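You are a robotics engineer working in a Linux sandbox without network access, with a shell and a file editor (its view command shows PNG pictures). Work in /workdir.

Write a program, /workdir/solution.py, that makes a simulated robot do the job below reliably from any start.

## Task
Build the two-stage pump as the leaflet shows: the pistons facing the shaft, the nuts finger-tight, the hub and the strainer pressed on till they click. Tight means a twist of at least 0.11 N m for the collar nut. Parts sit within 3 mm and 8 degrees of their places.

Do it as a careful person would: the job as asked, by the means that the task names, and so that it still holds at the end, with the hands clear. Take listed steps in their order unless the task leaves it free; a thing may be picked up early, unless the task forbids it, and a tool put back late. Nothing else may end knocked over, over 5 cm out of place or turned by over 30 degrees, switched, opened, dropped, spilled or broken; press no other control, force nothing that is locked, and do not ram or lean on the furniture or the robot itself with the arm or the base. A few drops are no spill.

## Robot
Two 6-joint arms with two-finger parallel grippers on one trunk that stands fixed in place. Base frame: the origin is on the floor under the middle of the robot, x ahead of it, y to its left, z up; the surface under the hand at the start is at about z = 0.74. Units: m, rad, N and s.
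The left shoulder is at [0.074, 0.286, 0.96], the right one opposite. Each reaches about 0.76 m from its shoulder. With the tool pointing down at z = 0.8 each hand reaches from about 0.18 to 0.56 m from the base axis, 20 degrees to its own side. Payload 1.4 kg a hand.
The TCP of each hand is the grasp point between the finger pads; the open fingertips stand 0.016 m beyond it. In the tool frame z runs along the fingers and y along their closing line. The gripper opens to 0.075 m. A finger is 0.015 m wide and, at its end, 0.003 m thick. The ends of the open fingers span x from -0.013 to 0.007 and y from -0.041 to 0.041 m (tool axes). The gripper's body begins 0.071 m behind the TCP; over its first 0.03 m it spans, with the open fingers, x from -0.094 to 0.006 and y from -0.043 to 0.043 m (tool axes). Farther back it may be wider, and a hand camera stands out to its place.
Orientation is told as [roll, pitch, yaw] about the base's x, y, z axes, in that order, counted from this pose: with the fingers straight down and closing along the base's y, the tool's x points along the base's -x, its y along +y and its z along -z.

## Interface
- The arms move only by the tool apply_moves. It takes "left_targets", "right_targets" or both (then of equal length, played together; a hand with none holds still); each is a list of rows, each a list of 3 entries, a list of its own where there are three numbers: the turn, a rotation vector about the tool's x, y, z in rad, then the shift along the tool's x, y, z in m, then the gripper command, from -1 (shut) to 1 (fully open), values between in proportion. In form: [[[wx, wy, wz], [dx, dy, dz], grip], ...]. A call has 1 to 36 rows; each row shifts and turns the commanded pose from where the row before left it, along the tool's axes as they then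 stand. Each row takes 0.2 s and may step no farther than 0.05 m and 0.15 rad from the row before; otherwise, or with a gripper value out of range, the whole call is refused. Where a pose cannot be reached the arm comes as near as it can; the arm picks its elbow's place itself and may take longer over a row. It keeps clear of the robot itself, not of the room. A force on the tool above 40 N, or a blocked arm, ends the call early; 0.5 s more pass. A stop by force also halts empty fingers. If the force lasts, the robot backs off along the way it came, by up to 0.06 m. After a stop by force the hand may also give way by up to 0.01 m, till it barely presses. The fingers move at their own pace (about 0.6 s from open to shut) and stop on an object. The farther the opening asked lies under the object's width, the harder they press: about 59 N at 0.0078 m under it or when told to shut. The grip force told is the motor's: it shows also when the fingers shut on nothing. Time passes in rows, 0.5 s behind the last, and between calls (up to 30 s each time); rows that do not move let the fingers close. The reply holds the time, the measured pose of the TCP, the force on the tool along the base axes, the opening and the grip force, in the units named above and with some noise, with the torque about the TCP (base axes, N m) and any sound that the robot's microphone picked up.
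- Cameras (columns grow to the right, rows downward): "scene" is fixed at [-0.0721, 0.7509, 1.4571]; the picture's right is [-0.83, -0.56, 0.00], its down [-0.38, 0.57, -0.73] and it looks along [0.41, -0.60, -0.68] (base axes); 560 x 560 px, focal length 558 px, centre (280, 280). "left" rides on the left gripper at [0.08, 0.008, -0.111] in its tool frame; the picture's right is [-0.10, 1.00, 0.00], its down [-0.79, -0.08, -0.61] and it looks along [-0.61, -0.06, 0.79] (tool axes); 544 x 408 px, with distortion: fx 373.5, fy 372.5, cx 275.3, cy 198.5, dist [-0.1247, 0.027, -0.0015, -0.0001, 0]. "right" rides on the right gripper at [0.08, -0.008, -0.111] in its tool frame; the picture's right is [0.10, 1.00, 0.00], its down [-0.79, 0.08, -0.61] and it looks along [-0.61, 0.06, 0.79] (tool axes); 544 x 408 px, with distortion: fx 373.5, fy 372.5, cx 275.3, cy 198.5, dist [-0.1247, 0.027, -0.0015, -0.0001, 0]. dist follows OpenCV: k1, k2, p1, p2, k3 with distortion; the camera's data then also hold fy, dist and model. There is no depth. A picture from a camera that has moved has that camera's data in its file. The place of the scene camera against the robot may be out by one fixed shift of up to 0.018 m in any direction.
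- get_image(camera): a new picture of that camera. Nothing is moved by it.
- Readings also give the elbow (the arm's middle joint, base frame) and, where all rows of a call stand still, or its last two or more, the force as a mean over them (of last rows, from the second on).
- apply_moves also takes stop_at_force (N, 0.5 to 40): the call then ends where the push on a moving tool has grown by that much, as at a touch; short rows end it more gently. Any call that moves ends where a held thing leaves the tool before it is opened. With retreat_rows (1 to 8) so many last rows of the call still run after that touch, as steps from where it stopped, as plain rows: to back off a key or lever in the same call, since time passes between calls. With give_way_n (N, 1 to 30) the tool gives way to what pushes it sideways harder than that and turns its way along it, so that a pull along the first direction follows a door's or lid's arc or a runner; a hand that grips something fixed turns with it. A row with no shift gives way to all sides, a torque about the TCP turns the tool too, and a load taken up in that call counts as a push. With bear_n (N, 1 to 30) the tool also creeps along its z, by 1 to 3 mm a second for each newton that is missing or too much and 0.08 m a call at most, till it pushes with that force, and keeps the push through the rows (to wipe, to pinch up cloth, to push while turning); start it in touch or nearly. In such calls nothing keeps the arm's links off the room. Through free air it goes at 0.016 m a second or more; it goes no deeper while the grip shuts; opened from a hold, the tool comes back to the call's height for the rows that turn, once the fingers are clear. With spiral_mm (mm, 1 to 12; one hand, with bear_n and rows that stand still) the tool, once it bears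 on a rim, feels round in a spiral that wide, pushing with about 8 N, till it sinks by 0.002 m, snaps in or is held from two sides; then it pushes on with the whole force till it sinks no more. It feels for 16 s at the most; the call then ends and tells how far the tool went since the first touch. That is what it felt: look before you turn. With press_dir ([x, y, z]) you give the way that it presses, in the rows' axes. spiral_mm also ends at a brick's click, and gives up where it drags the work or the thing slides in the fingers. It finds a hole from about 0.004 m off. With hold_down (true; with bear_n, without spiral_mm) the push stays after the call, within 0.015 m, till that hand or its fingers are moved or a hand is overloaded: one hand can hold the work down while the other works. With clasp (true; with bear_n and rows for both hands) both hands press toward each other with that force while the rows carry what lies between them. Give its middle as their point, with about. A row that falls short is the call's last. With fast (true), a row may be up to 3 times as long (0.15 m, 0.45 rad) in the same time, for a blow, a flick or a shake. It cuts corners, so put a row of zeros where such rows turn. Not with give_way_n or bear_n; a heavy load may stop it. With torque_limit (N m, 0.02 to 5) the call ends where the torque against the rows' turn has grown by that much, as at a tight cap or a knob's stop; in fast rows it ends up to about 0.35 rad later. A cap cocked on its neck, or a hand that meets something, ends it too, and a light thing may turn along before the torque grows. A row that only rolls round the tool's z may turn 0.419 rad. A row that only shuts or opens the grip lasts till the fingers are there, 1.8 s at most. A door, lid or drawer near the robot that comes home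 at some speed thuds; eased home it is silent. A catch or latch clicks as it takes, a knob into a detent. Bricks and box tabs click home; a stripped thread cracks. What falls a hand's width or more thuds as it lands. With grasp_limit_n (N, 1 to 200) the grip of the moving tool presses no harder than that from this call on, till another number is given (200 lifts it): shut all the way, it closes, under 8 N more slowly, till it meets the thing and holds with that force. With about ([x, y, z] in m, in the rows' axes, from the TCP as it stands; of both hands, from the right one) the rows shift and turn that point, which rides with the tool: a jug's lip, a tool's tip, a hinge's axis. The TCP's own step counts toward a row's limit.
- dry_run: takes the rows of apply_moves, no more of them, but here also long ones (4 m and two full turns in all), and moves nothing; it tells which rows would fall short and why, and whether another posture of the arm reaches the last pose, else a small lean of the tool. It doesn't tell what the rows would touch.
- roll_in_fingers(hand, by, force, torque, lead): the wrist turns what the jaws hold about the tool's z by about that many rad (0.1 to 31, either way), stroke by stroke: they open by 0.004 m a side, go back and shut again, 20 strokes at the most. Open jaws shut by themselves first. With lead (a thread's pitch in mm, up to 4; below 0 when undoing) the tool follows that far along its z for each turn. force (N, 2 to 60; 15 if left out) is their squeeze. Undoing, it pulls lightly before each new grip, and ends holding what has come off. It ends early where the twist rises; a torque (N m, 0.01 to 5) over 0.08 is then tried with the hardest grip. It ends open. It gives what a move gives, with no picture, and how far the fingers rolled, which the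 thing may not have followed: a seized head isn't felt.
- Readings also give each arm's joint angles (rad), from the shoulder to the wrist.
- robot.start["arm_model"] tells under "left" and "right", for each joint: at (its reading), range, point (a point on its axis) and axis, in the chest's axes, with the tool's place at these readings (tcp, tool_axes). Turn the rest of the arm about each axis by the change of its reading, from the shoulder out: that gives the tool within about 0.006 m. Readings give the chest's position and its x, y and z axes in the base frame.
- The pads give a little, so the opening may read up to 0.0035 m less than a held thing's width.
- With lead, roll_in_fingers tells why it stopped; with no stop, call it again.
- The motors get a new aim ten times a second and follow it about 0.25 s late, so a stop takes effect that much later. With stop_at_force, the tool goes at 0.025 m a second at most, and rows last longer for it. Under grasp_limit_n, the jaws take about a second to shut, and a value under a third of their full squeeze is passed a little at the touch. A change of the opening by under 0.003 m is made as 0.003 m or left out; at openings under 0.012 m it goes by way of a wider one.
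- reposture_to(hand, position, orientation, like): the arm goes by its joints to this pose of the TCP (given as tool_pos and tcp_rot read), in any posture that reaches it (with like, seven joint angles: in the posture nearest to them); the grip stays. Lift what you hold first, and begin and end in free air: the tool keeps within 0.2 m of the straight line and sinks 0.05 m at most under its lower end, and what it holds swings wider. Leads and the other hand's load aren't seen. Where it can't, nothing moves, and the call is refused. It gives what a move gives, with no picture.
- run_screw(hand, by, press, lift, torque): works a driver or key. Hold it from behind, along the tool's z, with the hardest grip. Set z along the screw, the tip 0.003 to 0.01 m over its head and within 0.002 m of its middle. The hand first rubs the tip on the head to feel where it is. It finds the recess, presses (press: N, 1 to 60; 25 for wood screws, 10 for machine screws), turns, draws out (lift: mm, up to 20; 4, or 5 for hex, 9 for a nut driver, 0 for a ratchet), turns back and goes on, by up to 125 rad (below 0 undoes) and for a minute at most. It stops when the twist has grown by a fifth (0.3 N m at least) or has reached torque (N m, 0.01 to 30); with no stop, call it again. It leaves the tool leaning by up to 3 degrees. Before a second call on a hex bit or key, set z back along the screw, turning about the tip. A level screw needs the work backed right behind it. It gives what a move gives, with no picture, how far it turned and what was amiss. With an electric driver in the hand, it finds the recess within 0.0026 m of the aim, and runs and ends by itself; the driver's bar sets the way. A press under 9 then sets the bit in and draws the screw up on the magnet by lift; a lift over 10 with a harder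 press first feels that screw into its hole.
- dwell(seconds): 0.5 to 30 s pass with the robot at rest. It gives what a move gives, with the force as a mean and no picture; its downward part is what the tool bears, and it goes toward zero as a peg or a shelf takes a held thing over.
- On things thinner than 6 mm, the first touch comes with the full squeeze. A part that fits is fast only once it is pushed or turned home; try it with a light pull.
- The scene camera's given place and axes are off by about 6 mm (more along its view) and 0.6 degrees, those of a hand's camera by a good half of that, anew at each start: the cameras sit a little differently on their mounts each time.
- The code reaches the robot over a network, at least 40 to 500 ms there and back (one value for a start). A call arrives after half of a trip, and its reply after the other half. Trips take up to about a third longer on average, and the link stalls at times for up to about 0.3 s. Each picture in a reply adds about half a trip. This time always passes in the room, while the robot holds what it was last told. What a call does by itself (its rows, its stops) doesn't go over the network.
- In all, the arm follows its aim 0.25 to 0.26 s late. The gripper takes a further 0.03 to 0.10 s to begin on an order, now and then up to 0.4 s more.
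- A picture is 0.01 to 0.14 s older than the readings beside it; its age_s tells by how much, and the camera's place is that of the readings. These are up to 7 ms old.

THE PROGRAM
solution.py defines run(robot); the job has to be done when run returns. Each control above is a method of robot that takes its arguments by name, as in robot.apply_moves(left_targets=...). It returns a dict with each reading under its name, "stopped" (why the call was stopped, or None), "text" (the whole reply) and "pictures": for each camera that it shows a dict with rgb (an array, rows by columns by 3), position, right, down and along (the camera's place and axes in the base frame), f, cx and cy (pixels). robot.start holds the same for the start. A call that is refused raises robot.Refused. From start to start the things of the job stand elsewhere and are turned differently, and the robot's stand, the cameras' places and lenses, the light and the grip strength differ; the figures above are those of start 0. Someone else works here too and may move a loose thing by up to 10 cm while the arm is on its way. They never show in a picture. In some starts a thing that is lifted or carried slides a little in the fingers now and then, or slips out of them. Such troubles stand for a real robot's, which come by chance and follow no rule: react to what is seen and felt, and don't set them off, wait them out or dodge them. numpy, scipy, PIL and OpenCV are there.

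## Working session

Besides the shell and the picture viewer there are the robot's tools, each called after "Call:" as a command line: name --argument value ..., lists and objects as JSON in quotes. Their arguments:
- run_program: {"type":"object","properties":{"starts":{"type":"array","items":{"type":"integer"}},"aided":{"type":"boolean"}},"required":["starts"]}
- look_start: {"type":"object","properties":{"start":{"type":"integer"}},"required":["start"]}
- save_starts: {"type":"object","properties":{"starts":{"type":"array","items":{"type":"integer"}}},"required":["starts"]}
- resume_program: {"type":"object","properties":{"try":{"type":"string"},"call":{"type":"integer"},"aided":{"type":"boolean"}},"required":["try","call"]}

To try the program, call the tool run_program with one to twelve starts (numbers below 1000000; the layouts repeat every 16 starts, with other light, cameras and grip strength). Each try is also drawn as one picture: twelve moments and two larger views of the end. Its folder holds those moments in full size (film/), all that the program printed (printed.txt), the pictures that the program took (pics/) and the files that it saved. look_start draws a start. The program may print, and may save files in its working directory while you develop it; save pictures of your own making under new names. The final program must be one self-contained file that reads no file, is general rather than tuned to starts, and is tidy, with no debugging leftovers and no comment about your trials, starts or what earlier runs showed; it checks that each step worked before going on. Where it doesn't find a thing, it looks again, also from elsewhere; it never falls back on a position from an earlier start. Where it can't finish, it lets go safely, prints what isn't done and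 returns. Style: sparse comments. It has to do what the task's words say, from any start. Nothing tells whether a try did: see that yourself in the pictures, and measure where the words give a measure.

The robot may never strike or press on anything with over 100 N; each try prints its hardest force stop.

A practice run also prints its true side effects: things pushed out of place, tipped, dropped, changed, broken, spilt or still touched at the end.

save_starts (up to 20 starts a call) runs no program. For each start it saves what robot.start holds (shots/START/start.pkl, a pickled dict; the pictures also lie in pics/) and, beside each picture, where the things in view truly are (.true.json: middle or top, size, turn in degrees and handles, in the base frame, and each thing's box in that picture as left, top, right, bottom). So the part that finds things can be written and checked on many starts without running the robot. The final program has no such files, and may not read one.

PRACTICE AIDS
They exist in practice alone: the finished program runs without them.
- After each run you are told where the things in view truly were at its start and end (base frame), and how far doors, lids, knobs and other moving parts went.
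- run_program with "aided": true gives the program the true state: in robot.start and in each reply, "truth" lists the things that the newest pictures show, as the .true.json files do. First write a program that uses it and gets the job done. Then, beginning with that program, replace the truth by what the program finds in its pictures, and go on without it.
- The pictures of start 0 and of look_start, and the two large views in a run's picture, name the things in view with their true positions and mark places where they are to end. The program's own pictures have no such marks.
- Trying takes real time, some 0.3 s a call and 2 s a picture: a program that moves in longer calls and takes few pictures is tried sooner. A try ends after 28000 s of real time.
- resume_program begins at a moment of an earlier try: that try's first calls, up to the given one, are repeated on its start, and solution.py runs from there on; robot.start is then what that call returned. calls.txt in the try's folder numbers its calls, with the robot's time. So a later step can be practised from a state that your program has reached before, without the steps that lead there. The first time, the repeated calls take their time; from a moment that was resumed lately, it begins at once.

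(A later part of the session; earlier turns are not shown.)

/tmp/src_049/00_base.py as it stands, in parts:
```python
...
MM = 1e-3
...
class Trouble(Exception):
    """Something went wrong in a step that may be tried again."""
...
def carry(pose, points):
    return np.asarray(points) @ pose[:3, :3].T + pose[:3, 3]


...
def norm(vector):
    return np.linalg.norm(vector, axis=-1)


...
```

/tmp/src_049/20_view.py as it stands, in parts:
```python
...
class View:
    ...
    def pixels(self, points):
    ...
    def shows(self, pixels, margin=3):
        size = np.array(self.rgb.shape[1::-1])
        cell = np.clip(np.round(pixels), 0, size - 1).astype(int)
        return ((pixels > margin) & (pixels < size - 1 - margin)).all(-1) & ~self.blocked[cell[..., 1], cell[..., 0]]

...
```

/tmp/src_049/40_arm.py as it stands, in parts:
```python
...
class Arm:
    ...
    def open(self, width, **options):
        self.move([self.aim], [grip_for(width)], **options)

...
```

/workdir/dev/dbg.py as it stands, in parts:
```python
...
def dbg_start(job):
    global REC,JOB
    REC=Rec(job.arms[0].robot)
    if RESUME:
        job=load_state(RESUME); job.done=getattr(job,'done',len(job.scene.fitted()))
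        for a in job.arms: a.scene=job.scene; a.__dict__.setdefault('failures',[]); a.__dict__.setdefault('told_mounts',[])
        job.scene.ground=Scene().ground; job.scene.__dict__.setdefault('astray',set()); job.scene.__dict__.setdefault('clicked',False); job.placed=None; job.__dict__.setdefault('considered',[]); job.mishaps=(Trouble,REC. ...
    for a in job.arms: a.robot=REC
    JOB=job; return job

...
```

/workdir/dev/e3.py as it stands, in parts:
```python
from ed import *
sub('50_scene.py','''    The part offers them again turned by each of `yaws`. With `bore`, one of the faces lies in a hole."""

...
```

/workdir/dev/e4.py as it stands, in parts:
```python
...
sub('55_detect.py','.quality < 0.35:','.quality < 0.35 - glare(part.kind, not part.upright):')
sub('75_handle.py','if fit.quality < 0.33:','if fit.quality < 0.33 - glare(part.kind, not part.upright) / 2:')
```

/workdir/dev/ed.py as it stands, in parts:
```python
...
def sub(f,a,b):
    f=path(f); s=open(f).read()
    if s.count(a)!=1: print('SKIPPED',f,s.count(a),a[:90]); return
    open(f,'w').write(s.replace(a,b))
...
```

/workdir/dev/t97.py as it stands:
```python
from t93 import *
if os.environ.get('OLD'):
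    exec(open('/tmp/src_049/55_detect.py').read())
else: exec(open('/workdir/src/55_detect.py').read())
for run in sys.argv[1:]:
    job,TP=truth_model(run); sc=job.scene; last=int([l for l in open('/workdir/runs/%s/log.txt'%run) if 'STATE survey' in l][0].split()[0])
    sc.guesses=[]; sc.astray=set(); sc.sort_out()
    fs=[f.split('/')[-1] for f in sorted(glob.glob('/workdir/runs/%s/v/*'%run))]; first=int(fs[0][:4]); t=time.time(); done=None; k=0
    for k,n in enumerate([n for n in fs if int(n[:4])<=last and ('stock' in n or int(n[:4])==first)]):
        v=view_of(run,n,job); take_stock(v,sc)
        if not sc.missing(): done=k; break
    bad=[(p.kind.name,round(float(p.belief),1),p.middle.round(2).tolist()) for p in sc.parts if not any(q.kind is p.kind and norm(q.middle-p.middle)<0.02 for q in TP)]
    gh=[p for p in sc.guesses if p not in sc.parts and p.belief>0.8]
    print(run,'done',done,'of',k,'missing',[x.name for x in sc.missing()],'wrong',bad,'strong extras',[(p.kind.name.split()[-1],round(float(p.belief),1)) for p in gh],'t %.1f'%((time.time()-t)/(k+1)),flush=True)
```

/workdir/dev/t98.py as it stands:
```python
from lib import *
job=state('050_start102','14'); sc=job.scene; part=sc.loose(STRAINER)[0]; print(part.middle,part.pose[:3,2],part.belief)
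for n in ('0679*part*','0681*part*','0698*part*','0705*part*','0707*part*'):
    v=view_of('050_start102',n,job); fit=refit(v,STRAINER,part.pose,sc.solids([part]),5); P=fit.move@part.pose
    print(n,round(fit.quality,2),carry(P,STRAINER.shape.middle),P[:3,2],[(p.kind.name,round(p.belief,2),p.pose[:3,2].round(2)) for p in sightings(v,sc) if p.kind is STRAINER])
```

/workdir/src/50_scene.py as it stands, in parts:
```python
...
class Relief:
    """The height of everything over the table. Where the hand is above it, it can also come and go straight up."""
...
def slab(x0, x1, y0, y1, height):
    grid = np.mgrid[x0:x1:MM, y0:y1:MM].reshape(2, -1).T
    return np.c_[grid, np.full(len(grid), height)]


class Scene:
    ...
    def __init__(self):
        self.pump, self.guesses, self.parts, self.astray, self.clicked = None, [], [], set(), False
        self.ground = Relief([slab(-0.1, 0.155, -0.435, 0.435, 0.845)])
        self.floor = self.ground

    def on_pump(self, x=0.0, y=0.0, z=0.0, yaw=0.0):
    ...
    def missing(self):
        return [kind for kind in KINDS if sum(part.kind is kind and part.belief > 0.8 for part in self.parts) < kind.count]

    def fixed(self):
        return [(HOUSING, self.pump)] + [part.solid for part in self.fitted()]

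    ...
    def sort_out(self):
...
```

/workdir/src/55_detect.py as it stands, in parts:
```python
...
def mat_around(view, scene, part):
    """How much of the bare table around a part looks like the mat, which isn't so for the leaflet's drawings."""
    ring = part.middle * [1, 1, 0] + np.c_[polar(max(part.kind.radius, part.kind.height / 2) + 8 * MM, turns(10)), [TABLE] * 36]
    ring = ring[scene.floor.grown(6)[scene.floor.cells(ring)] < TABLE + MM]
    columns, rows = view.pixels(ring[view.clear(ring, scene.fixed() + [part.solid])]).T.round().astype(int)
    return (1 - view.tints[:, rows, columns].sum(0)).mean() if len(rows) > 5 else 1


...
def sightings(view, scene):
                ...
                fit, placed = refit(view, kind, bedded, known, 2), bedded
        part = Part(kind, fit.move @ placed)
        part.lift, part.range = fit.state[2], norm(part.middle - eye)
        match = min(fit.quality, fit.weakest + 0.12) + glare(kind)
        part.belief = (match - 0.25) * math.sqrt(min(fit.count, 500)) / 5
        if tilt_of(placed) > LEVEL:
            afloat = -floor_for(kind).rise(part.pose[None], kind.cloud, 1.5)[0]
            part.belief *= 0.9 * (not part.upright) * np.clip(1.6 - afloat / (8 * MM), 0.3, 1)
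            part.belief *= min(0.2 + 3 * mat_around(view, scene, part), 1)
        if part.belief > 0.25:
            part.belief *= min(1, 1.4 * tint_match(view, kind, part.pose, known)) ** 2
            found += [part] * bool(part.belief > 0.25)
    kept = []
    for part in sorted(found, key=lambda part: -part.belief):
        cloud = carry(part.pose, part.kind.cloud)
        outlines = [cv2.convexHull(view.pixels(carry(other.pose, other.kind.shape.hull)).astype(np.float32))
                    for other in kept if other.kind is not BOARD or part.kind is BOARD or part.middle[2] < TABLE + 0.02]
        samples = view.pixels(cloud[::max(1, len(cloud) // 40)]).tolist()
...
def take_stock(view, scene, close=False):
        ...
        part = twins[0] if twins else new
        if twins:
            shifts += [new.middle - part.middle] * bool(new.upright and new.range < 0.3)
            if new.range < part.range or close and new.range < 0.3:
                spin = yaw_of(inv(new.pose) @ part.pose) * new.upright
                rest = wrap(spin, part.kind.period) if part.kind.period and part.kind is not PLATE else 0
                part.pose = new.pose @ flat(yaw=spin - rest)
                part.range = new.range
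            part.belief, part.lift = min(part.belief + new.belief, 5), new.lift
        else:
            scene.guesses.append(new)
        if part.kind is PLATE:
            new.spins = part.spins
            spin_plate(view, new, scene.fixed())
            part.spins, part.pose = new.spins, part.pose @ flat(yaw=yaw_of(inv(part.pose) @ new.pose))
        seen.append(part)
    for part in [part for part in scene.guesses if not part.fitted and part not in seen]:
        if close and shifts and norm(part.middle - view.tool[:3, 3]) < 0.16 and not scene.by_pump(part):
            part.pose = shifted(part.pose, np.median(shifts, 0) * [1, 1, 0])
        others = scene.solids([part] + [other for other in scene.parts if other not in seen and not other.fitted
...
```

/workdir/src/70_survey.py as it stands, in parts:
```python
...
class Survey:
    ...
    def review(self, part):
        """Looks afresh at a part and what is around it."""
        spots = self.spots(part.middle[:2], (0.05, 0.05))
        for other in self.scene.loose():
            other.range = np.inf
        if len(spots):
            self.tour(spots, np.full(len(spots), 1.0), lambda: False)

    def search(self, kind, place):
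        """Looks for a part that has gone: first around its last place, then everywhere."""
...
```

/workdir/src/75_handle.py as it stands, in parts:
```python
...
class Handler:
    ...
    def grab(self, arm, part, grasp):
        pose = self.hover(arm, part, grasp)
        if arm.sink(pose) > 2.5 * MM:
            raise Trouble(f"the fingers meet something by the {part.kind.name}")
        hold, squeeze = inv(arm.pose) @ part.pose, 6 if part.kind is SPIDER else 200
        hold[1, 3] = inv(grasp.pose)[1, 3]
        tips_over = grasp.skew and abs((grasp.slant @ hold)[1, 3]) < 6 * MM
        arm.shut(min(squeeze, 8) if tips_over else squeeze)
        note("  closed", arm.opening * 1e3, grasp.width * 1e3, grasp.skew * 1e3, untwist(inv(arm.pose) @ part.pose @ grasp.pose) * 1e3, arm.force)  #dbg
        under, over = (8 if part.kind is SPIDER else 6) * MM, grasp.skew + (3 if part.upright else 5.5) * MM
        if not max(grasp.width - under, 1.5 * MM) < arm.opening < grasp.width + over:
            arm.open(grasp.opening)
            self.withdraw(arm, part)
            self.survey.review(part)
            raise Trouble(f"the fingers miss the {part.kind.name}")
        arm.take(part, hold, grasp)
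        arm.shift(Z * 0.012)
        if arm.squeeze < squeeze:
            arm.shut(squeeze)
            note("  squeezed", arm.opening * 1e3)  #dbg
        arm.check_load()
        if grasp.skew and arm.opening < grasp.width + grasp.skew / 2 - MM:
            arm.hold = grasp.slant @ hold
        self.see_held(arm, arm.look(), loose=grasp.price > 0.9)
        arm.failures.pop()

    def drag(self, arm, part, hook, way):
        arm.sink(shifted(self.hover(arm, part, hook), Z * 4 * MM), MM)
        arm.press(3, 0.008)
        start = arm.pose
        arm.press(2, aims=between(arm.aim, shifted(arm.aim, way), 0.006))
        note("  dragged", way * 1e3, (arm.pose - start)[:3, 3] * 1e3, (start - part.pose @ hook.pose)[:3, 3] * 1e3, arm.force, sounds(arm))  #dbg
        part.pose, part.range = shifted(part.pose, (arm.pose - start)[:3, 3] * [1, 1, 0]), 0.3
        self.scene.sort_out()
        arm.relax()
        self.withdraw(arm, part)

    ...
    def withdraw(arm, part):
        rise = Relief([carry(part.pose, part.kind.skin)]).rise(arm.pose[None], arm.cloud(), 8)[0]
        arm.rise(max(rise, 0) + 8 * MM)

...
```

View /workdir/tmp/v.png

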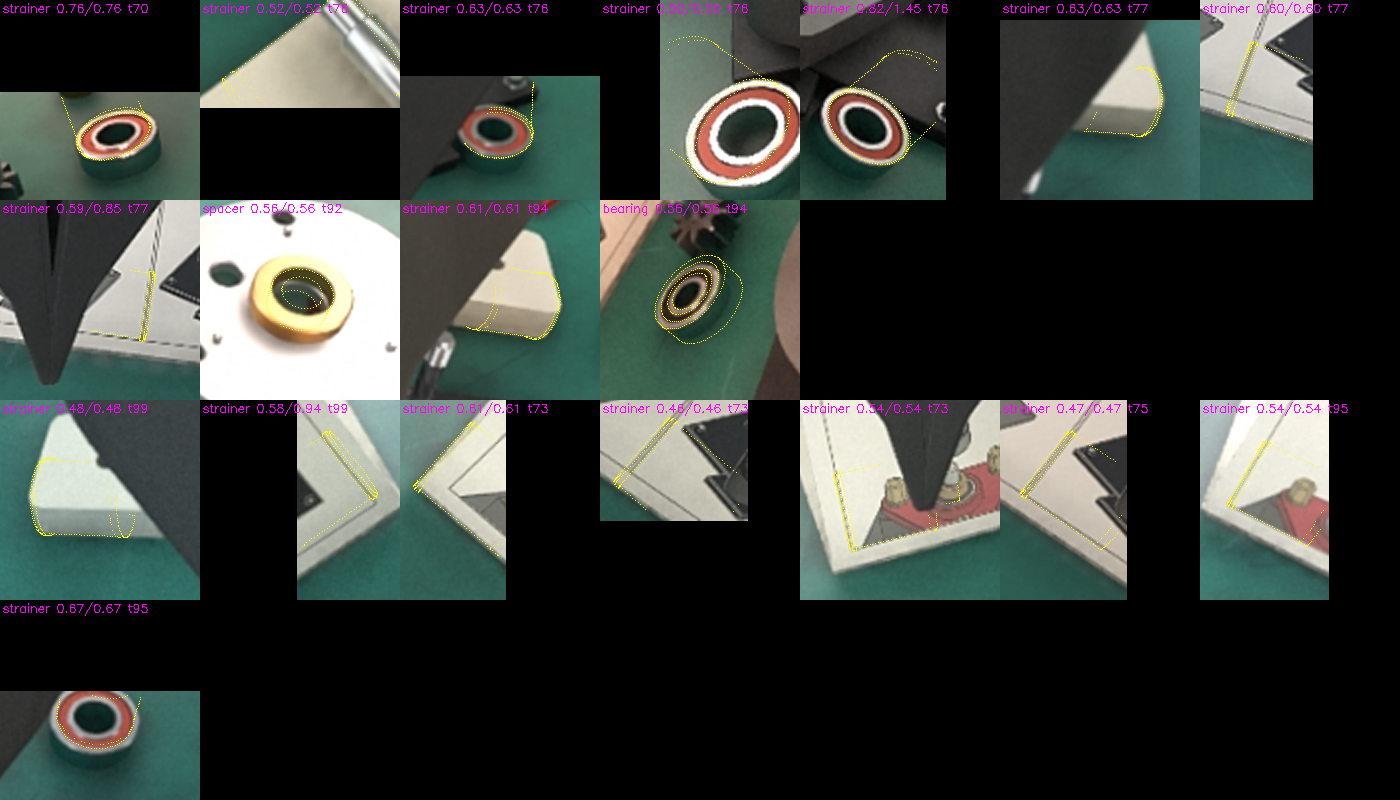

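```bash
cd /workdir/dev; grep -l "closed 0 " ../runs/0[345]*/log.txt | tr '\n' ' '; cat > /tmp/e.py <<'E'
from ed import *
f='55_detect.py'
sub(f,'''            part.belief *= min(0.2 + 3 * mat_around(view, scene, part), 1)
''','''            shown = view.shows(view.pixels(carry(part.pose, kind.cloud))).mean()
            part.belief *= min(0.2 + 3 * mat_around(view, scene, part), 1) * min(shown / 0.8, 1) ** 2
''')
sub(f,'''            part.belief, part.lift = min(part.belief + new.belief, 5), new.lift
        else:
            scene.guesses.append(new)
''','''            part.belief, part.lift = part.belief + new.belief, new.lift
        else:
            scene.guesses.append(new)
        part.belief = min(part.belief, scene.trust(part))
''')
f='50_scene.py'
sub(f,'''    def fixed(self):''','''    def trust(self, part):
        """The greatest belief in a part: low where the fingers have twice closed on nothing."""
        return 5 if sum(kind is part.kind and norm(place - part.middle) < 0.035 for kind, place in self.misses) < 2 else 0.7

    def fixed(self):''')
sub(f,'''        self.ground = Relief([slab(-0.1, 0.155, -0.435, 0.435, 0.845)])
        self.floor = self.ground
''','''        self.ground = Relief([slab(-0.1, 0.155, -0.435, 0.435, 0.845)])
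        self.floor, self.misses = self.ground, []
''')
f='75_handle.py'
sub(f,'''            arm.open(grasp.opening)
            self.withdraw(arm, part)
            self.survey.review(part)
            raise Trouble(f"the fingers miss the {part.kind.name}")
''','''            self.back_off(arm, part, grasp)
            raise Trouble(f"the fingers miss the {part.kind.name}")
''')
sub(f,'''    def drag(self, arm''','''    def back_off(self, arm, part, grasp):
        """After a grasp in vain, looks at the place again, and elsewhere too if it has misled before."""
        self.scene.misses += [(part.kind, part.middle)] * (arm.opening < 1.5 * MM)
        arm.open(grasp.opening)
        self.withdraw(arm, part)
        self.survey.review(part)
        part.belief = min(part.belief, self.scene.trust(part))
        self.scene.sort_out()
        if part.kind in self.scene.missing():
            self.survey.search(part.kind, part.middle)

    def drag(self, arm''')
E
PYTHONPATH=. python /tmp/e.py; sed -i "s/job.scene.__dict__.setdefault('astray',set()); job.scene.__dict__.setdefault('clicked',False)/job.scene.__dict__.setdefault('astray',set()); job.scene.__dict__.setdefault('misses',[]); job.scene.__dict__.setdefault('clicked',False)/" dbg.py;  sed -i "s/    job.scene.__dict__.setdefault('astray',set())$/    job.scene.__dict__.setdefault('astray',set()); job.scene.__dict__.setdefault('misses',[])/" lib.py; python t98.py; export OMP_NUM_THREADS=1 OPENBLAS_NUM_THREADS=1; (python t97.py 043_start70 047_start76 047_start77 042_start54 042_start57 042_start59 043_start73 > /tmp/a.txt 2>&1 & python t97.py 050_start91 050_start92 050_start95 050_start102 047_start86 047_start79 042_start60 043_start63 > /tmp/b.txt 2>&1; wait); cat /tmp/a.txt /tmp/b.txt | cut -c1-170 | sed 's/missing \[\]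 wrong \[\] //; s/strong extras/x/'
```

```text
../runs/039_start48/log.txt ../runs/050_start97/log.txt [0.46 0.18 0.76] [ 0.78 -0.62  0.06] 1.8386029594938877
0679*part* 0.38 [0.45 0.18 0.76] [ 0.81 -0.59  0.03] [('suction strainer', np.float64(0.5), array([-0.8 ,  0.6 , -0.02]))]
0681*part* 0.39 [0.45 0.18 0.76] [ 0.81 -0.59  0.03] [('suction strainer', np.float64(0.49), array([-0.81,  0.59, -0.02]))]
0698*part* 0.41 [0.45 0.18 0.76] [ 0.81 -0.59  0.03] [('suction strainer', np.float64(0.55), array([-0.8 ,  0.59, -0.02]))]
0705*part* 0.48 [0.45 0.18 0.76] [ 0.8  -0.59  0.04] [('suction strainer', np.float64(0.53), array([-0.8 ,  0.6 , -0.03]))]
0707*part* 0.41 [0.46 0.17 0.76] [-0.78  0.62  0.07] [('suction strainer', np.float64(0.4), array([-0.78,  0.62,  0.07]))]
043_start70 done 17 of 17 x [] t 1.4
047_start76 done 31 of 31 x [('strainer', 0.8)] t 1.3
047_start77 done 18 of 18 x [] t 1.3
042_start54 done 16 of 16 x [] t 1.2
042_start57 done None of 18 missing ['suction strainer'] wrong [] x [] t 1.3
042_start59 done 17 of 17 x [] t 1.2
043_start73 done 34 of 34 x [] t 1.4
050_start91 done 17 of 17 x [] t 1.3
050_start92 done 18 of 18 x [('spacer', 0.9)] t 1.2
050_start95 done 27 of 27 x [] t 1.3
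050_start102 done 18 of 18 x [] t 1.1
047_start86 done 16 of 16 x [] t 1.2
047_start79 done 17 of 17 x [] t 1.2
042_start60 done 15 of 15 x [] t 1.4
043_start63 done 19 of 19 x [] t 1.3
```

```bash
cd /workdir; ./mk dbg; cp -r src /tmp/src_051
```

```text
2999 lines
```

Call:
run_program --starts '[103,104,105,106,107,108,109,110,111,112,113,114]'

```text
start 103: the program ran to its end; ended at 1255 s after 810 calls; force stops 0; side effects: none; picture: runs/051_start103/film.png
truly, at the start (base frame, m): drive shaft middle [0.558, -0.115, 0.8], turned 29.0 degrees; idler gear middle [0.472, -0.144, 0.771], turned 94.0 degrees; port plate middle [0.375, 0.275, 0.749], turned -66.0 degrees; eccentric bearing middle [0.345, -0.112, 0.747], turned 72.0 degrees; piston element middle [0.409, -0.293, 0.753], turned -64.0 degrees; piston element middle [0.303, -0.329, 0.753], turned -156.0 degrees; piston element middle [0.274, -0.219, 0.753], turned -79.0 degrees; bearing carrier middle [0.593, 0.318, 0.749], turned -19.0 degrees; shaft bearing middle [0.622, -0.303, 0.745], turned -118.0 degrees; bronze spacer middle [0.443, -0.461, 0.745], turned 115.0 degrees; drive spider middle [0.636, 0.009, 0.745], turned -177.0 degrees; collar nut middle [0.572, -0.365, 0.748], turned -31.0 degrees; collar nut middle [0.432, -0.382, 0.748], turned -39.0 degrees; collar nut middle [0.644, -0.06, 0.748], turned -132.0 degrees; coupling hub middle [0.58, -0.415, 0.752], turned 87.0 degrees; suction strainer middle [0.312, 0.006, 0.766], turned -158.0 degrees
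truly, at the end (base frame, m): drive shaft middle [0.5, -0.05, 0.811], turned 36.0 degrees; idler gear middle [0.5, -0.08, 0.781], turned 126.0 degrees; port plate middle [0.5, -0.05, 0.793], turned -91.0 degrees; eccentric bearing middle [0.501, -0.049, 0.809], turned 83.0 degrees; piston element middle [0.537, -0.072, 0.805], turned -28.0 degrees; piston element middle [0.464, -0.071, 0.805], turned -150.0 degrees; piston element middle [0.501, -0.008, 0.805], turned 91.0 degrees; bearing carrier middle [0.5, -0.039, 0.828], turned -90.0 degrees; shaft bearing middle [0.5, -0.05, 0.832], turned -96.0 degrees; bronze spacer middle [0.5, -0.049, 0.842], turned 150.0 degrees; drive spider middle [0.5, -0.05, 0.868], turned -174.0 degrees; collar nut middle [0.5, -0.003, 0.834], turned -80.0 degrees; collar nut middle [0.541, -0.073, 0.834], turned -114.0 degrees; collar nut middle [0.459, -0.073, 0.834], turned 118.0 degrees; coupling hub middle [0.5, -0.05, 0.861], turned 126.0 degrees; suction strainer middle [0.412, -0.05, 0.799], turned -104.0 degrees
The pump is built.

start 104: the program ran to its end; ended at 1412 s after 833 calls; force stops 0; side effects: none; picture: runs/051_start104/film.png
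truly, at the start (base frame, m): drive shaft middle [0.299, 0.342, 0.79], turned 82.0 degrees; idler gear middle [0.335, 0.005, 0.761], turned 126.0 degrees; port plate middle [0.371, 0.496, 0.749], turned 53.0 degrees; eccentric bearing middle [0.668, 0.086, 0.747], turned -82.0 degrees; piston element middle [0.319, 0.107, 0.753], turned 131.0 degrees; piston element middle [0.416, -0.014, 0.753], turned -86.0 degrees; piston element middle [0.295, -0.174, 0.753], turned 133.0 degrees; bearing carrier middle [0.668, 0.552, 0.749], turned 107.0 degrees; shaft bearing middle [0.572, -0.113, 0.745], turned 106.0 degrees; bronze spacer middle [0.572, -0.271, 0.745], turned 43.0 degrees; drive spider middle [0.594, -0.033, 0.745], turned 179.0 degrees; collar nut middle [0.445, -0.253, 0.748], turned 79.0 degrees; collar nut middle [0.528, 0.0, 0.748], turned -89.0 degrees; collar nut middle [0.599, 0.076, 0.748], turned -170.0 degrees; coupling hub middle [0.437, -0.165, 0.752], turned -76.0 degrees; suction strainer middle [0.44, 0.084, 0.776], turned 109.0 degrees
truly, at the end (base frame, m): port plate middle [0.5, 0.15, 0.793], turned -90.0 degrees; piston element middle [0.463, 0.129, 0.805], turned -150.0 degrees; piston element middle [0.5, 0.192, 0.805], turned 89.0 degrees; bearing carrier middle [0.49, 0.143, 0.828], turned 30.0 degrees; shaft bearing middle [0.5, 0.15, 0.832], turned 160.0 degrees; drive spider middle [0.5, 0.151, 0.868], turned -152.0 degrees; collar nut middle [0.5, 0.197, 0.834], turned 12.0 degrees; collar nut middle [0.459, 0.126, 0.834], turned 130.0 degrees; collar nut middle [0.541, 0.126, 0.834], turned 12.0 degrees; coupling hub middle [0.5, 0.15, 0.861], turned -32.0 degrees; gear board middle [0.49, 0.34, 0.75], turned -90.0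 degrees
Trying again: the piston element has slipped out.
The pump is built.

start 105: the program ran to its end; ended at 1349 s after 809 calls; force stops 0; side effects: none; picture: runs/051_start105/film.png
truly, at the start (base frame, m): drive shaft middle [0.286, 0.182, 0.79], turned -11.0 degrees; idler gear middle [0.602, 0.296, 0.761], turned -147.0 degrees; port plate middle [0.402, 0.43, 0.749], turned -90.0 degrees; eccentric bearing middle [0.599, 0.102, 0.747], turned -110.0 degrees; piston element middle [0.3, -0.098, 0.753], turned -163.0 degrees; piston element middle [0.343, 0.01, 0.753], turned 89.0 degrees; piston element middle [0.44, -0.245, 0.753], turned -5.0 degrees; bearing carrier middle [0.596, 0.44, 0.749], turned -106.0 degrees; shaft bearing middle [0.414, -0.097, 0.745], turned 59.0 degrees; bronze spacer middle [0.618, -0.206, 0.745], turned 3.0 degrees; drive spider middle [0.582, 0.183, 0.745], turned 168.0 degrees; collar nut middle [0.36, -0.105, 0.748], turned -159.0 degrees; collar nut middle [0.232, 0.105, 0.748], turned 12.0 degrees; collar nut middle [0.549, 0.01, 0.748], turned -17.0 degrees; coupling hub middle [0.37, -0.249, 0.752], turned 72.0 degrees; suction strainer middle [0.325, 0.158, 0.758], turned 120.0 degrees
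truly, at the end (base frame, m): port plate middle [0.45, 0.1, 0.793], turned -90.0 degrees; piston element middle [0.486, 0.079, 0.805], turned -30.0 degrees; piston element middle [0.414, 0.078, 0.805], turned -150.0 degrees; piston element middle [0.45, 0.141, 0.805], turned 90.0 degrees; bearing carrier middle [0.45, 0.111, 0.828], turned -90.0 degrees; shaft bearing middle [0.45, 0.1, 0.832], turned 94.0 degrees; bronze spacer middle [0.45, 0.1, 0.842], turned 58.0 degrees; drive spider middle [0.45, 0.1, 0.868], turned 96.0 degrees; collar nut middle [0.491, 0.076, 0.834], turned 111.0 degrees; collar nut middle [0.409, 0.076, 0.834], turned -5.0 degrees; collar nut middle [0.45, 0.147, 0.834], turned -93.0 degrees; coupling hub middle [0.45, 0.1, 0.861], turned 97.0 degrees; suction strainer middle [0.362, 0.1, 0.799], turned -67.0 degrees; gear board middle [0.44, 0.29, 0.75], turned -90.0 degrees
Trying again: the piston element has slipped out.
Trying again: the fingers meet something by the piston element.
The pump is built.

start 106: the program ran to its end; ended at 1312 s after 806 calls; force stops 0; side effects: none; picture: runs/051_start106/film.png
truly, at the start (base frame, m): drive shaft middle [0.631, 0.097, 0.79], turned -40.0 degrees; idler gear middle [0.477, 0.145, 0.771], turned -172.0 degrees; port plate middle [0.364, 0.5, 0.749], turned -141.0 degrees; eccentric bearing middle [0.481, -0.111, 0.747], turned 178.0 degrees; piston element middle [0.431, -0.191, 0.753], turned 67.0 degrees; piston element middle [0.324, -0.004, 0.753], turned -73.0 degrees; piston element middle [0.315, -0.263, 0.753], turned 85.0 degrees; bearing carrier middle [0.342, 0.123, 0.749], turned -177.0 degrees; shaft bearing middle [0.308, -0.165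, 0.745], turned -176.0 degrees; bronze spacer middle [0.538, -0.344, 0.745], turned 44.0 degrees; drive spider middle [0.571, -0.243, 0.745], turned 46.0 degrees; collar nut middle [0.645, -0.157, 0.748], turned 23.0 degrees; collar nut middle [0.637, -0.003, 0.748], turned -157.0 degrees; collar nut middle [0.525, -0.185, 0.748], turned 151.0 degrees; coupling hub middle [0.607, -0.076, 0.752], turned -52.0 degrees; suction strainer middle [0.501, 0.442, 0.766], turned -132.0 degrees
truly, at the end (base frame, m): port plate middle [0.5, 0.05, 0.793], turned -91.0 degrees; piston element middle [0.501, 0.092, 0.805], turned 90.0 degrees; piston element middle [0.537, 0.029, 0.805], turned -31.0 degrees; piston element middle [0.464, 0.029, 0.805], turned -150.0 degrees; bearing carrier middle [0.511, 0.044, 0.828], turned 150.0 degrees; shaft bearing middle [0.501, 0.05, 0.832], turned -128.0 degrees; drive spider middle [0.5, 0.05, 0.868], turned 105.0 degrees; collar nut middle [0.459, 0.026, 0.834], turned -31.0 degrees; collar nut middle [0.5, 0.097, 0.834], turned 54.0 degrees; collar nut middle [0.541, 0.026, 0.834], turned 71.0 degrees; coupling hub middle [0.5, 0.05, 0.861], turned -16.0 degrees; suction strainer middle [0.412, 0.05, 0.799], turned -180.0 degrees; gear board middle [0.49, 0.24, 0.75], turned -90.0 degrees
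The pump is built.

start 107: the program ran to its end; ended at 1180 s after 704 calls; force stops 0; side effects: none; picture: runs/051_start107/film.png
truly, at the start (base frame, m): drive shaft middle [0.446, -0.183, 0.753], turned 176.0 degrees; idler gear middle [0.295, -0.152, 0.761], turned -137.0 degrees; port plate middle [0.27, 0.396, 0.749], turned 84.0 degrees; eccentric bearing middle [0.524, -0.015, 0.747], turned -92.0 degrees; piston element middle [0.297, 0.05, 0.753], turned -142.0 degrees; piston element middle [0.299, -0.432, 0.753], turned 24.0 degrees; piston element middle [0.481, -0.372, 0.753], turned 36.0 degrees; bearing carrier middle [0.424, 0.43, 0.749], turned -124.0 degrees; shaft bearing middle [0.53, -0.186, 0.745], turned -10.0 degrees; bronze spacer middle [0.271, -0.015, 0.745], turned -78.0 degrees; drive spider middle [0.198, -0.274, 0.745], turned 15.0 degrees; collar nut middle [0.259, -0.221, 0.748], turned -166.0 degrees; collar nut middle [0.455, -0.28, 0.748], turned 173.0 degrees; collar nut middle [0.61, -0.231, 0.748], turned 69.0 degrees; coupling hub middle [0.394, -0.292, 0.752], turned 76.0 degrees; suction strainer middle [0.214, 0.078, 0.766], turned 4.0 degrees
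truly, at the end (base frame, m): drive shaft middle [0.4, 0.0, 0.811], turned 24.0 degrees; idler gear middle [0.4, -0.03, 0.781], turned -78.0 degrees; port plate middle [0.401, 0.0, 0.793], turned -90.0 degrees; piston element middle [0.4, 0.042, 0.805], turned 91.0 degrees; piston element middle [0.436, -0.021, 0.805], turned -29.0 degrees; bearing carrier middle [0.411, -0.006, 0.828], turned 150.0 degrees; shaft bearing middle [0.401, 0.0, 0.832], turned 22.0 degrees; bronze spacer middle [0.4, 0.0, 0.842], turned -47.0 degrees; drive spider middle [0.4, -0.001, 0.868], turned 128.0 degrees; collar nut middle [0.359, -0.024, 0.834], turned 130.0 degrees; collar nut middle [0.441, -0.024, 0.834], turned 43.0 degrees; collar nut middle [0.4, 0.047, 0.834], turned 7.0 degrees; coupling hub middle [0.4, 0.0, 0.861], turned 128.0 degrees; suction strainer middle [0.312, 0.0, 0.799], turned 126.0 degrees; gear board middle [0.39, 0.19, 0.75], turned -90.0 degrees
Trying again: the right arm can't reach there.
The pump is built.

start 108: the program ran to its end; ended at 726 s after 237 calls; force stops 0; side effects: none; picture: runs/051_start108/film.png
truly, at the start (base frame, m): drive shaft middle [0.486, 0.17, 0.771], turned -178.0 degrees; idler gear middle [0.654, -0.015, 0.761], turned -80.0 degrees; port plate middle [0.348, 0.415, 0.749], turned -23.0 degrees; eccentric bearing middle [0.394, -0.054, 0.747], turned 55.0 degrees; piston element middle [0.287, -0.397, 0.753], turned 85.0 degrees; piston element middle [0.302, -0.274, 0.753], turned -80.0 degrees; piston element middle [0.512, -0.24, 0.753], turned -139.0 degrees; bearing carrier middle [0.53, 0.399, 0.749], turned -177.0 degrees; shaft bearing middle [0.579, -0.204, 0.745],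 turned -141.0 degrees; bronze spacer middle [0.517, -0.302, 0.745], turned -131.0 degrees; drive spider middle [0.617, -0.351, 0.745], turned 123.0 degrees; collar nut middle [0.285, -0.057, 0.748], turned 138.0 degrees; collar nut middle [0.363, -0.283, 0.748], turned 98.0 degrees; collar nut middle [0.318, -0.135, 0.748], turned 137.0 degrees; coupling hub middle [0.458, -0.443, 0.752], turned 50.0 degrees; suction strainer middle [0.501, 0.279, 0.766], turned -10.0 degrees
truly, at the end (base frame, m): drive shaft middle [0.486, 0.17, 0.771], turned -178.0 degrees; idler gear middle [0.661, -0.643, 0.759], turned -71.0 degrees; port plate middle [0.348, 0.415, 0.749], turned -23.0 degrees; eccentric bearing middle [0.394, -0.054, 0.747], turned 55.0 degrees; piston element middle [0.287, -0.397, 0.753], turned 85.0 degrees; piston element middle [0.302, -0.274, 0.753], turned -80.0 degrees; piston element middle [0.512, -0.24, 0.753], turned -139.0 degrees; bearing carrier middle [0.53, 0.399, 0.749], turned -177.0 degrees; shaft bearing middle [0.579, -0.204, 0.745], turned -141.0 degrees; bronze spacer middle [0.517, -0.302, 0.745], turned -131.0 degrees; drive spider middle [0.617, -0.351, 0.745], turned 123.0 degrees; collar nut middle [0.285, -0.057, 0.748], turned 138.0 degrees; collar nut middle [0.363, -0.283, 0.748], turned 98.0 degrees; collar nut middle [0.318, -0.135, 0.748], turned 137.0 degrees; coupling hub middle [0.458, -0.443, 0.752], turned 50.0 degrees; suction strainer middle [0.501, 0.279, 0.766], turned -10.0 degrees
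Stopped: no idler gear can be found. Not done: idler gear, drive shaft, port plate, eccentric bearing, piston element, piston element, piston element, bearing carrier, collar nut, collar nut, collar nut, shaft bearing, bronze spacer, coupling hub, suction strainer, drive spider.

start 109: the program ran to its end; ended at 1261 s after 728 calls; force stops 0; side effects: none; picture: runs/051_start109/film.png
truly, at the start (base frame, m): idler gear middle [0.528, 0.068, 0.771], turned 133.0 degrees; port plate middle [0.306, 0.505, 0.749], turned -30.0 degrees; eccentric bearing middle [0.4, -0.282, 0.747], turned 95.0 degrees; piston element middle [0.346, -0.103, 0.753], turned 3.0 degrees; piston element middle [0.243, -0.084, 0.753], turned -86.0 degrees; piston element middle [0.306, -0.342, 0.753], turned 159.0 degrees; bearing carrier middle [0.566, 0.382, 0.749], turned -139.0 degrees; shaft bearing middle [0.427, -0.174, 0.745], turned 92.0 degrees; bronze spacer middle [0.665, -0.138, 0.745], turned 12.0 degrees; drive spider middle [0.354, -0.218, 0.745], turned -168.0 degrees; collar nut middle [0.326, -0.024, 0.748], turned -146.0 degrees; collar nut middle [0.29, -0.069, 0.748], turned -178.0 degrees; collar nut middle [0.479, -0.219, 0.748], turned -15.0 degrees; coupling hub middle [0.51, -0.142, 0.752], turned 56.0 degrees; suction strainer middle [0.452, -0.059, 0.766], turned -60.0 degrees; gear board middle [0.44, 0.24, 0.75], turned -90.0 degrees
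truly, at the end (base frame, m): drive shaft middle [0.45, 0.05, 0.811], turned 138.0 degrees; port plate middle [0.45, 0.05, 0.793], turned -90.0 degrees; piston element middle [0.45, 0.092, 0.805], turned 90.0 degrees; piston element middle [0.414, 0.029, 0.805], turned -150.0 degrees; bearing carrier middle [0.46, 0.044, 0.828], turned 150.0 degrees; shaft bearing middle [0.45, 0.05, 0.832], turned 115.0 degrees; bronze spacer middle [0.45, 0.05, 0.842], turned 73.0 degrees; drive spider middle [0.45, 0.05, 0.868], turned -164.0 degrees; collar nut middle [0.491, 0.026, 0.834], turned 145.0 degrees; collar nut middle [0.45, 0.097, 0.834], turned 45.0 degrees; collar nut middle [0.409, 0.026, 0.834], turned -109.0 degrees; coupling hub middle [0.45, 0.05, 0.861], turned 76.0 degrees; suction strainer middle [0.362, 0.05, 0.799], turned 35.0 degrees; gear board middle [0.44, 0.24, 0.75], turned -90.0 degrees
The pump is built.

start 110: the program ran to its end; ended at 1154 s after 659 calls; force stops 0; side effects: none; picture: runs/051_start110/film.png
truly, at the start (base frame, m): drive shaft middle [0.227, 0.158, 0.79], turned 148.0 degrees; idler gear middle [0.548, 0.054, 0.761], turned 108.0 degrees; port plate middle [0.286, 0.496, 0.749], turned 122.0 degrees; eccentric bearing middle [0.397, -0.045, 0.747], turned 6.0 degrees; piston element middle [0.461, -0.041, 0.753], turned -49.0 degrees; piston element middle [0.32, -0.213, 0.753], turned -37.0 degrees; piston element middle [0.549, -0.282, 0.753], turned -162.0 degrees; bearing carrier middle [0.502, 0.439, 0.749], turned -40.0 degrees; shaft bearing middle [0.545, 0.093, 0.745], turned 174.0 degrees; bronze spacer middle [0.284, -0.121, 0.745], turned -106.0 degrees; drive spider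 middle [0.538, -0.023, 0.745], turned -85.0 degrees; collar nut middle [0.352, -0.262, 0.748], turned -139.0 degrees; collar nut middle [0.359, -0.11, 0.748], turned -127.0 degrees; collar nut middle [0.55, -0.142, 0.748], turned 19.0 degrees; coupling hub middle [0.55, 0.253, 0.752], turned -149.0 degrees; suction strainer middle [0.218, 0.028, 0.766], turned -68.0 degrees
truly, at the end (base frame, m): port plate middle [0.401, 0.099, 0.793], turned -90.0 degrees; piston element middle [0.437, 0.079, 0.805], turned -30.0 degrees; piston element middle [0.4, 0.142, 0.805], turned 90.0 degrees; piston element middle [0.364, 0.078, 0.805], turned -150.0 degrees; bearing carrier middle [0.4, 0.112, 0.828], turned -90.0 degrees; shaft bearing middle [0.4, 0.1, 0.832], turned -176.0 degrees; drive spider middle [0.4, 0.1, 0.868], turned -117.0 degrees; collar nut middle [0.359, 0.076, 0.834], turned 115.0 degrees; collar nut middle [0.441, 0.076, 0.834], turned -50.0 degrees; collar nut middle [0.4, 0.147, 0.834], turned -78.0 degrees; coupling hub middle [0.4, 0.1, 0.861], turned -177.0 degrees; suction strainer middle [0.312, 0.1, 0.799], turned 48.0 degrees; gear board middle [0.39, 0.29, 0.75], turned -90.0 degrees
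The pump is built.

start 111: the program ran to its end; ended at 1378 s after 842 calls; force stops 0; side effects: none; picture: runs/051_start111/film.png
truly, at the start (base frame, m): drive shaft middle [0.422, -0.229, 0.753], turned -22.0 degrees; idler gear middle [0.634, 0.028, 0.761], turned -23.0 degrees; port plate middle [0.331, 0.332, 0.749], turned 59.0 degrees; eccentric bearing middle [0.387, -0.48, 0.747], turned -78.0 degrees; piston element middle [0.392, -0.324, 0.753], turned 169.0 degrees; piston element middle [0.505, -0.295, 0.753], turned 113.0 degrees; piston element middle [0.44, -0.377, 0.753], turned 146.0 degrees; bearing carrier middle [0.498, 0.297, 0.749], turned 123.0 degrees; shaft bearing middle [0.587, -0.173, 0.745], turned 146.0 degrees; bronze spacer middle [0.612, -0.298, 0.745], turned -60.0 degrees; drive spider middle [0.337, -0.156, 0.745], turned 94.0 degrees; collar nut middle [0.285, -0.086, 0.748], turned 145.0 degrees; collar nut middle [0.303, -0.29, 0.748], turned -83.0 degrees; collar nut middle [0.548, -0.081, 0.748], turned -25.0 degrees; coupling hub middle [0.484, -0.209, 0.752], turned -34.0 degrees; suction strainer middle [0.388, 0.008, 0.776], turned 109.0 degrees
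truly, at the end (base frame, m): drive shaft middle [0.45, -0.05, 0.811], turned -55.0 degrees; port plate middle [0.45, -0.05, 0.793], turned -90.0 degrees; eccentric bearing middle [0.451, -0.051, 0.809], turned -44.0 degrees; piston element middle [0.413, -0.071, 0.805], turned -150.0 degrees; piston element middle [0.45, -0.008, 0.805], turned 91.0 degrees; bearing carrier middle [0.44, -0.056, 0.828], turned 30.0 degrees; shaft bearing middle [0.45, -0.05, 0.832], turned 167.0 degrees; bronze spacer middle [0.45, -0.05, 0.842], turned -57.0 degrees; drive spider middle [0.45, -0.05, 0.868], turned 109.0 degrees; coupling hub middle [0.45, -0.05, 0.861], turned -10.0 degrees
Trying again: the drive shaft has slipped out.
Trying again: the left arm can't reach there.
Trying again: the right arm can't reach there.
The pump is built.

start 112: the program ran to its end; ended at 1433 s after 743 calls; force stops 0; side effects: none; picture: runs/051_start112/film.png
truly, at the start (base frame, m): drive shaft middle [0.294, 0.129, 0.79], turned 65.0 degrees; idler gear middle [0.321, 0.374, 0.761], turned 130.0 degrees; port plate middle [0.28, 0.492, 0.749], turned -88.0 degrees; eccentric bearing middle [0.313, -0.054, 0.747], turned 33.0 degrees; piston element middle [0.382, 0.215, 0.753], turned 21.0 degrees; piston element middle [0.342, -0.166, 0.753], turned -36.0 degrees; piston element middle [0.601, -0.124, 0.753], turned 172.0 degrees; bearing carrier middle [0.457, 0.439, 0.749], turned 111.0 degrees; shaft bearing middle [0.471, -0.149, 0.745], turned -145.0 degrees; bronze spacer middle [0.408, -0.377, 0.745], turned 14.0 degrees; drive spider middle [0.625, 0.061, 0.745], turned 163.0 degrees; collar nut middle [0.482, -0.05, 0.748], turned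 54.0 degrees; collar nut middle [0.408, -0.242, 0.748], turned 174.0 degrees; collar nut middle [0.653, -0.078, 0.748], turned 11.0 degrees; coupling hub middle [0.276, 0.036, 0.752], turned 98.0 degrees; suction strainer middle [0.254, 0.24, 0.766], turned -84.0 degrees
truly, at the end (base frame, m): idler gear middle [0.45, 0.07, 0.781], turned 36.0 degrees; port plate middle [0.45, 0.1, 0.793], turned -90.0 degrees; eccentric bearing middle [0.45, 0.101, 0.809], turned 61.0 degrees; piston element middle [0.486, 0.079, 0.805], turned -30.0 degrees; piston element middle [0.414, 0.079, 0.805], turned -150.0 degrees; bearing carrier middle [0.44, 0.095, 0.828], turned 30.0 degrees; shaft bearing middle [0.45, 0.1, 0.832], turned -121.0 degrees; bronze spacer middle [0.45, 0.1, 0.842], turned 75.0 degrees; drive spider middle [0.451, 0.099, 0.868], turned 123.0 degrees; collar nut middle [0.491, 0.076, 0.834], turned -66.0 degrees; collar nut middle [0.409, 0.076, 0.834], turned 102.0 degrees; collar nut middle [0.45, 0.147, 0.834], turned -109.0 degrees; coupling hub middle [0.45, 0.1, 0.861], turned 123.0 degrees; suction strainer middle [0.362, 0.1, 0.799], turned 174.0 degrees; gear board middle [0.44, 0.29, 0.75], turned -90.0 degrees
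The pump is built.

start 113: the program ran to its end; ended at 1223 s after 733 calls; force stops 0; side effects: none; picture: runs/051_start113/film.png
truly, at the start (base frame, m): drive shaft middle [0.481, 0.058, 0.8], turned 165.0 degrees; idler gear middle [0.359, 0.12, 0.771], turned -23.0 degrees; port plate middle [0.251, 0.393, 0.749], turned 65.0 degrees; eccentric bearing middle [0.513, -0.123, 0.747], turned -61.0 degrees; piston element middle [0.211, 0.192, 0.753], turned 47.0 degrees; piston element middle [0.436, -0.154, 0.753], turned 28.0 degrees; piston element middle [0.397, -0.313, 0.753], turned -128.0 degrees; bearing carrier middle [0.48, 0.397, 0.749], turned 33.0 degrees; shaft bearing middle [0.238, -0.216, 0.745], turned -124.0 degrees; bronze spacer middle [0.341, -0.243, 0.745], turned -125.0 degrees; drive spider middle [0.532, -0.228, 0.745], turned -144.0 degrees; collar nut middle [0.466, -0.296, 0.748], turned -27.0 degrees; collar nut middle [0.258, 0.124, 0.748], turned -143.0 degrees; collar nut middle [0.387, -0.091, 0.748], turned 0.0 degrees; coupling hub middle [0.546, 0.01, 0.752], turned 136.0 degrees; suction strainer middle [0.559, 0.173, 0.766], turned -85.0 degrees
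truly, at the end (base frame, m): port plate middle [0.4, 0.05, 0.793], turned -90.0 degrees; piston element middle [0.364, 0.029, 0.805], turned -150.0 degrees; piston element middle [0.4, 0.093, 0.805], turned 91.0 degrees; bearing carrier middle [0.389, 0.045, 0.828], turned 30.0 degrees; shaft bearing middle [0.4, 0.05, 0.832], turned -144.0 degrees; bronze spacer middle [0.4, 0.05, 0.842], turned -101.0 degrees; drive spider middle [0.4, 0.049, 0.868], turned -94.0 degrees; collar nut middle [0.4, 0.097, 0.834], turned -65.0 degrees; collar nut middle [0.359, 0.026, 0.834], turned 164.0 degrees; collar nut middle [0.441, 0.026, 0.834], turned -142.0 degrees; coupling hub middle [0.4, 0.05, 0.861], turned 145.0 degrees; suction strainer middle [0.312, 0.05, 0.799], turned -116.0 degrees; gear board middle [0.39, 0.24, 0.75], turned -90.0 degrees
The pump is built.

start 114: the program ran to its end; ended at 1322 s after 805 calls; force stops 0; side effects: none; picture: runs/051_start114/film.png
truly, at the start (base frame, m): drive shaft middle [0.605, 0.165, 0.79], turned 75.0 degrees; idler gear middle [0.276, -0.01, 0.761], turned 53.0 degrees; port plate middle [0.354, 0.367, 0.749], turned -74.0 degrees; eccentric bearing middle [0.384, -0.078, 0.747], turned 81.0 degrees; piston element middle [0.28, 0.193, 0.753], turned -62.0 degrees; piston element middle [0.418, -0.39, 0.753], turned -43.0 degrees; piston element middle [0.353, -0.173, 0.753], turned -76.0 degrees; bearing carrier middle [0.567, 0.422, 0.749], turned 84.0 degrees; shaft bearing middle [0.579, -0.057, 0.745], turned -5.0 degrees; bronze spacer middle [0.492, -0.139, 0.745], turned 177.0 degrees; drive spider middle [0.505, -0.227, 0.745], turned -55.0 degrees; collar nut middle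 [0.468, -0.343, 0.748], turned 170.0 degrees; collar nut middle [0.346, -0.021, 0.748], turned 88.0 degrees; coupling hub middle [0.353, -0.269, 0.752], turned -20.0 degrees; suction strainer middle [0.245, 0.302, 0.766], turned -105.0 degrees; gear board middle [0.44, 0.24, 0.75], turned -90.0 degrees
truly, at the end (base frame, m): port plate middle [0.449, 0.05, 0.793], turned -90.0 degrees; piston element middle [0.486, 0.028, 0.805], turned -29.0 degrees; piston element middle [0.45, 0.092, 0.805], turned 89.0 degrees; piston element middle [0.413, 0.028, 0.805], turned -150.0 degrees; bearing carrier middle [0.44, 0.043, 0.828], turned 30.0 degrees; shaft bearing middle [0.45, 0.05, 0.832], turned -1.0 degrees; drive spider middle [0.45, 0.049, 0.868], turned 12.0 degrees; collar nut middle [0.409, 0.026, 0.834], turned 113.0 degrees; collar nut middle [0.45, 0.097, 0.834], turned 82.0 degrees; collar nut middle [0.491, 0.026, 0.834], turned -34.0 degrees; coupling hub middle [0.45, 0.05, 0.861], turned 12.0 degrees; suction strainer middle [0.362, 0.05, 0.799], turned 71.0 degrees; gear board middle [0.44, 0.24, 0.75], turned -90.0 degrees
Trying again: the right arm can't reach there.
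Trying again: the suction strainer has slipped out.
The pump is built.
```

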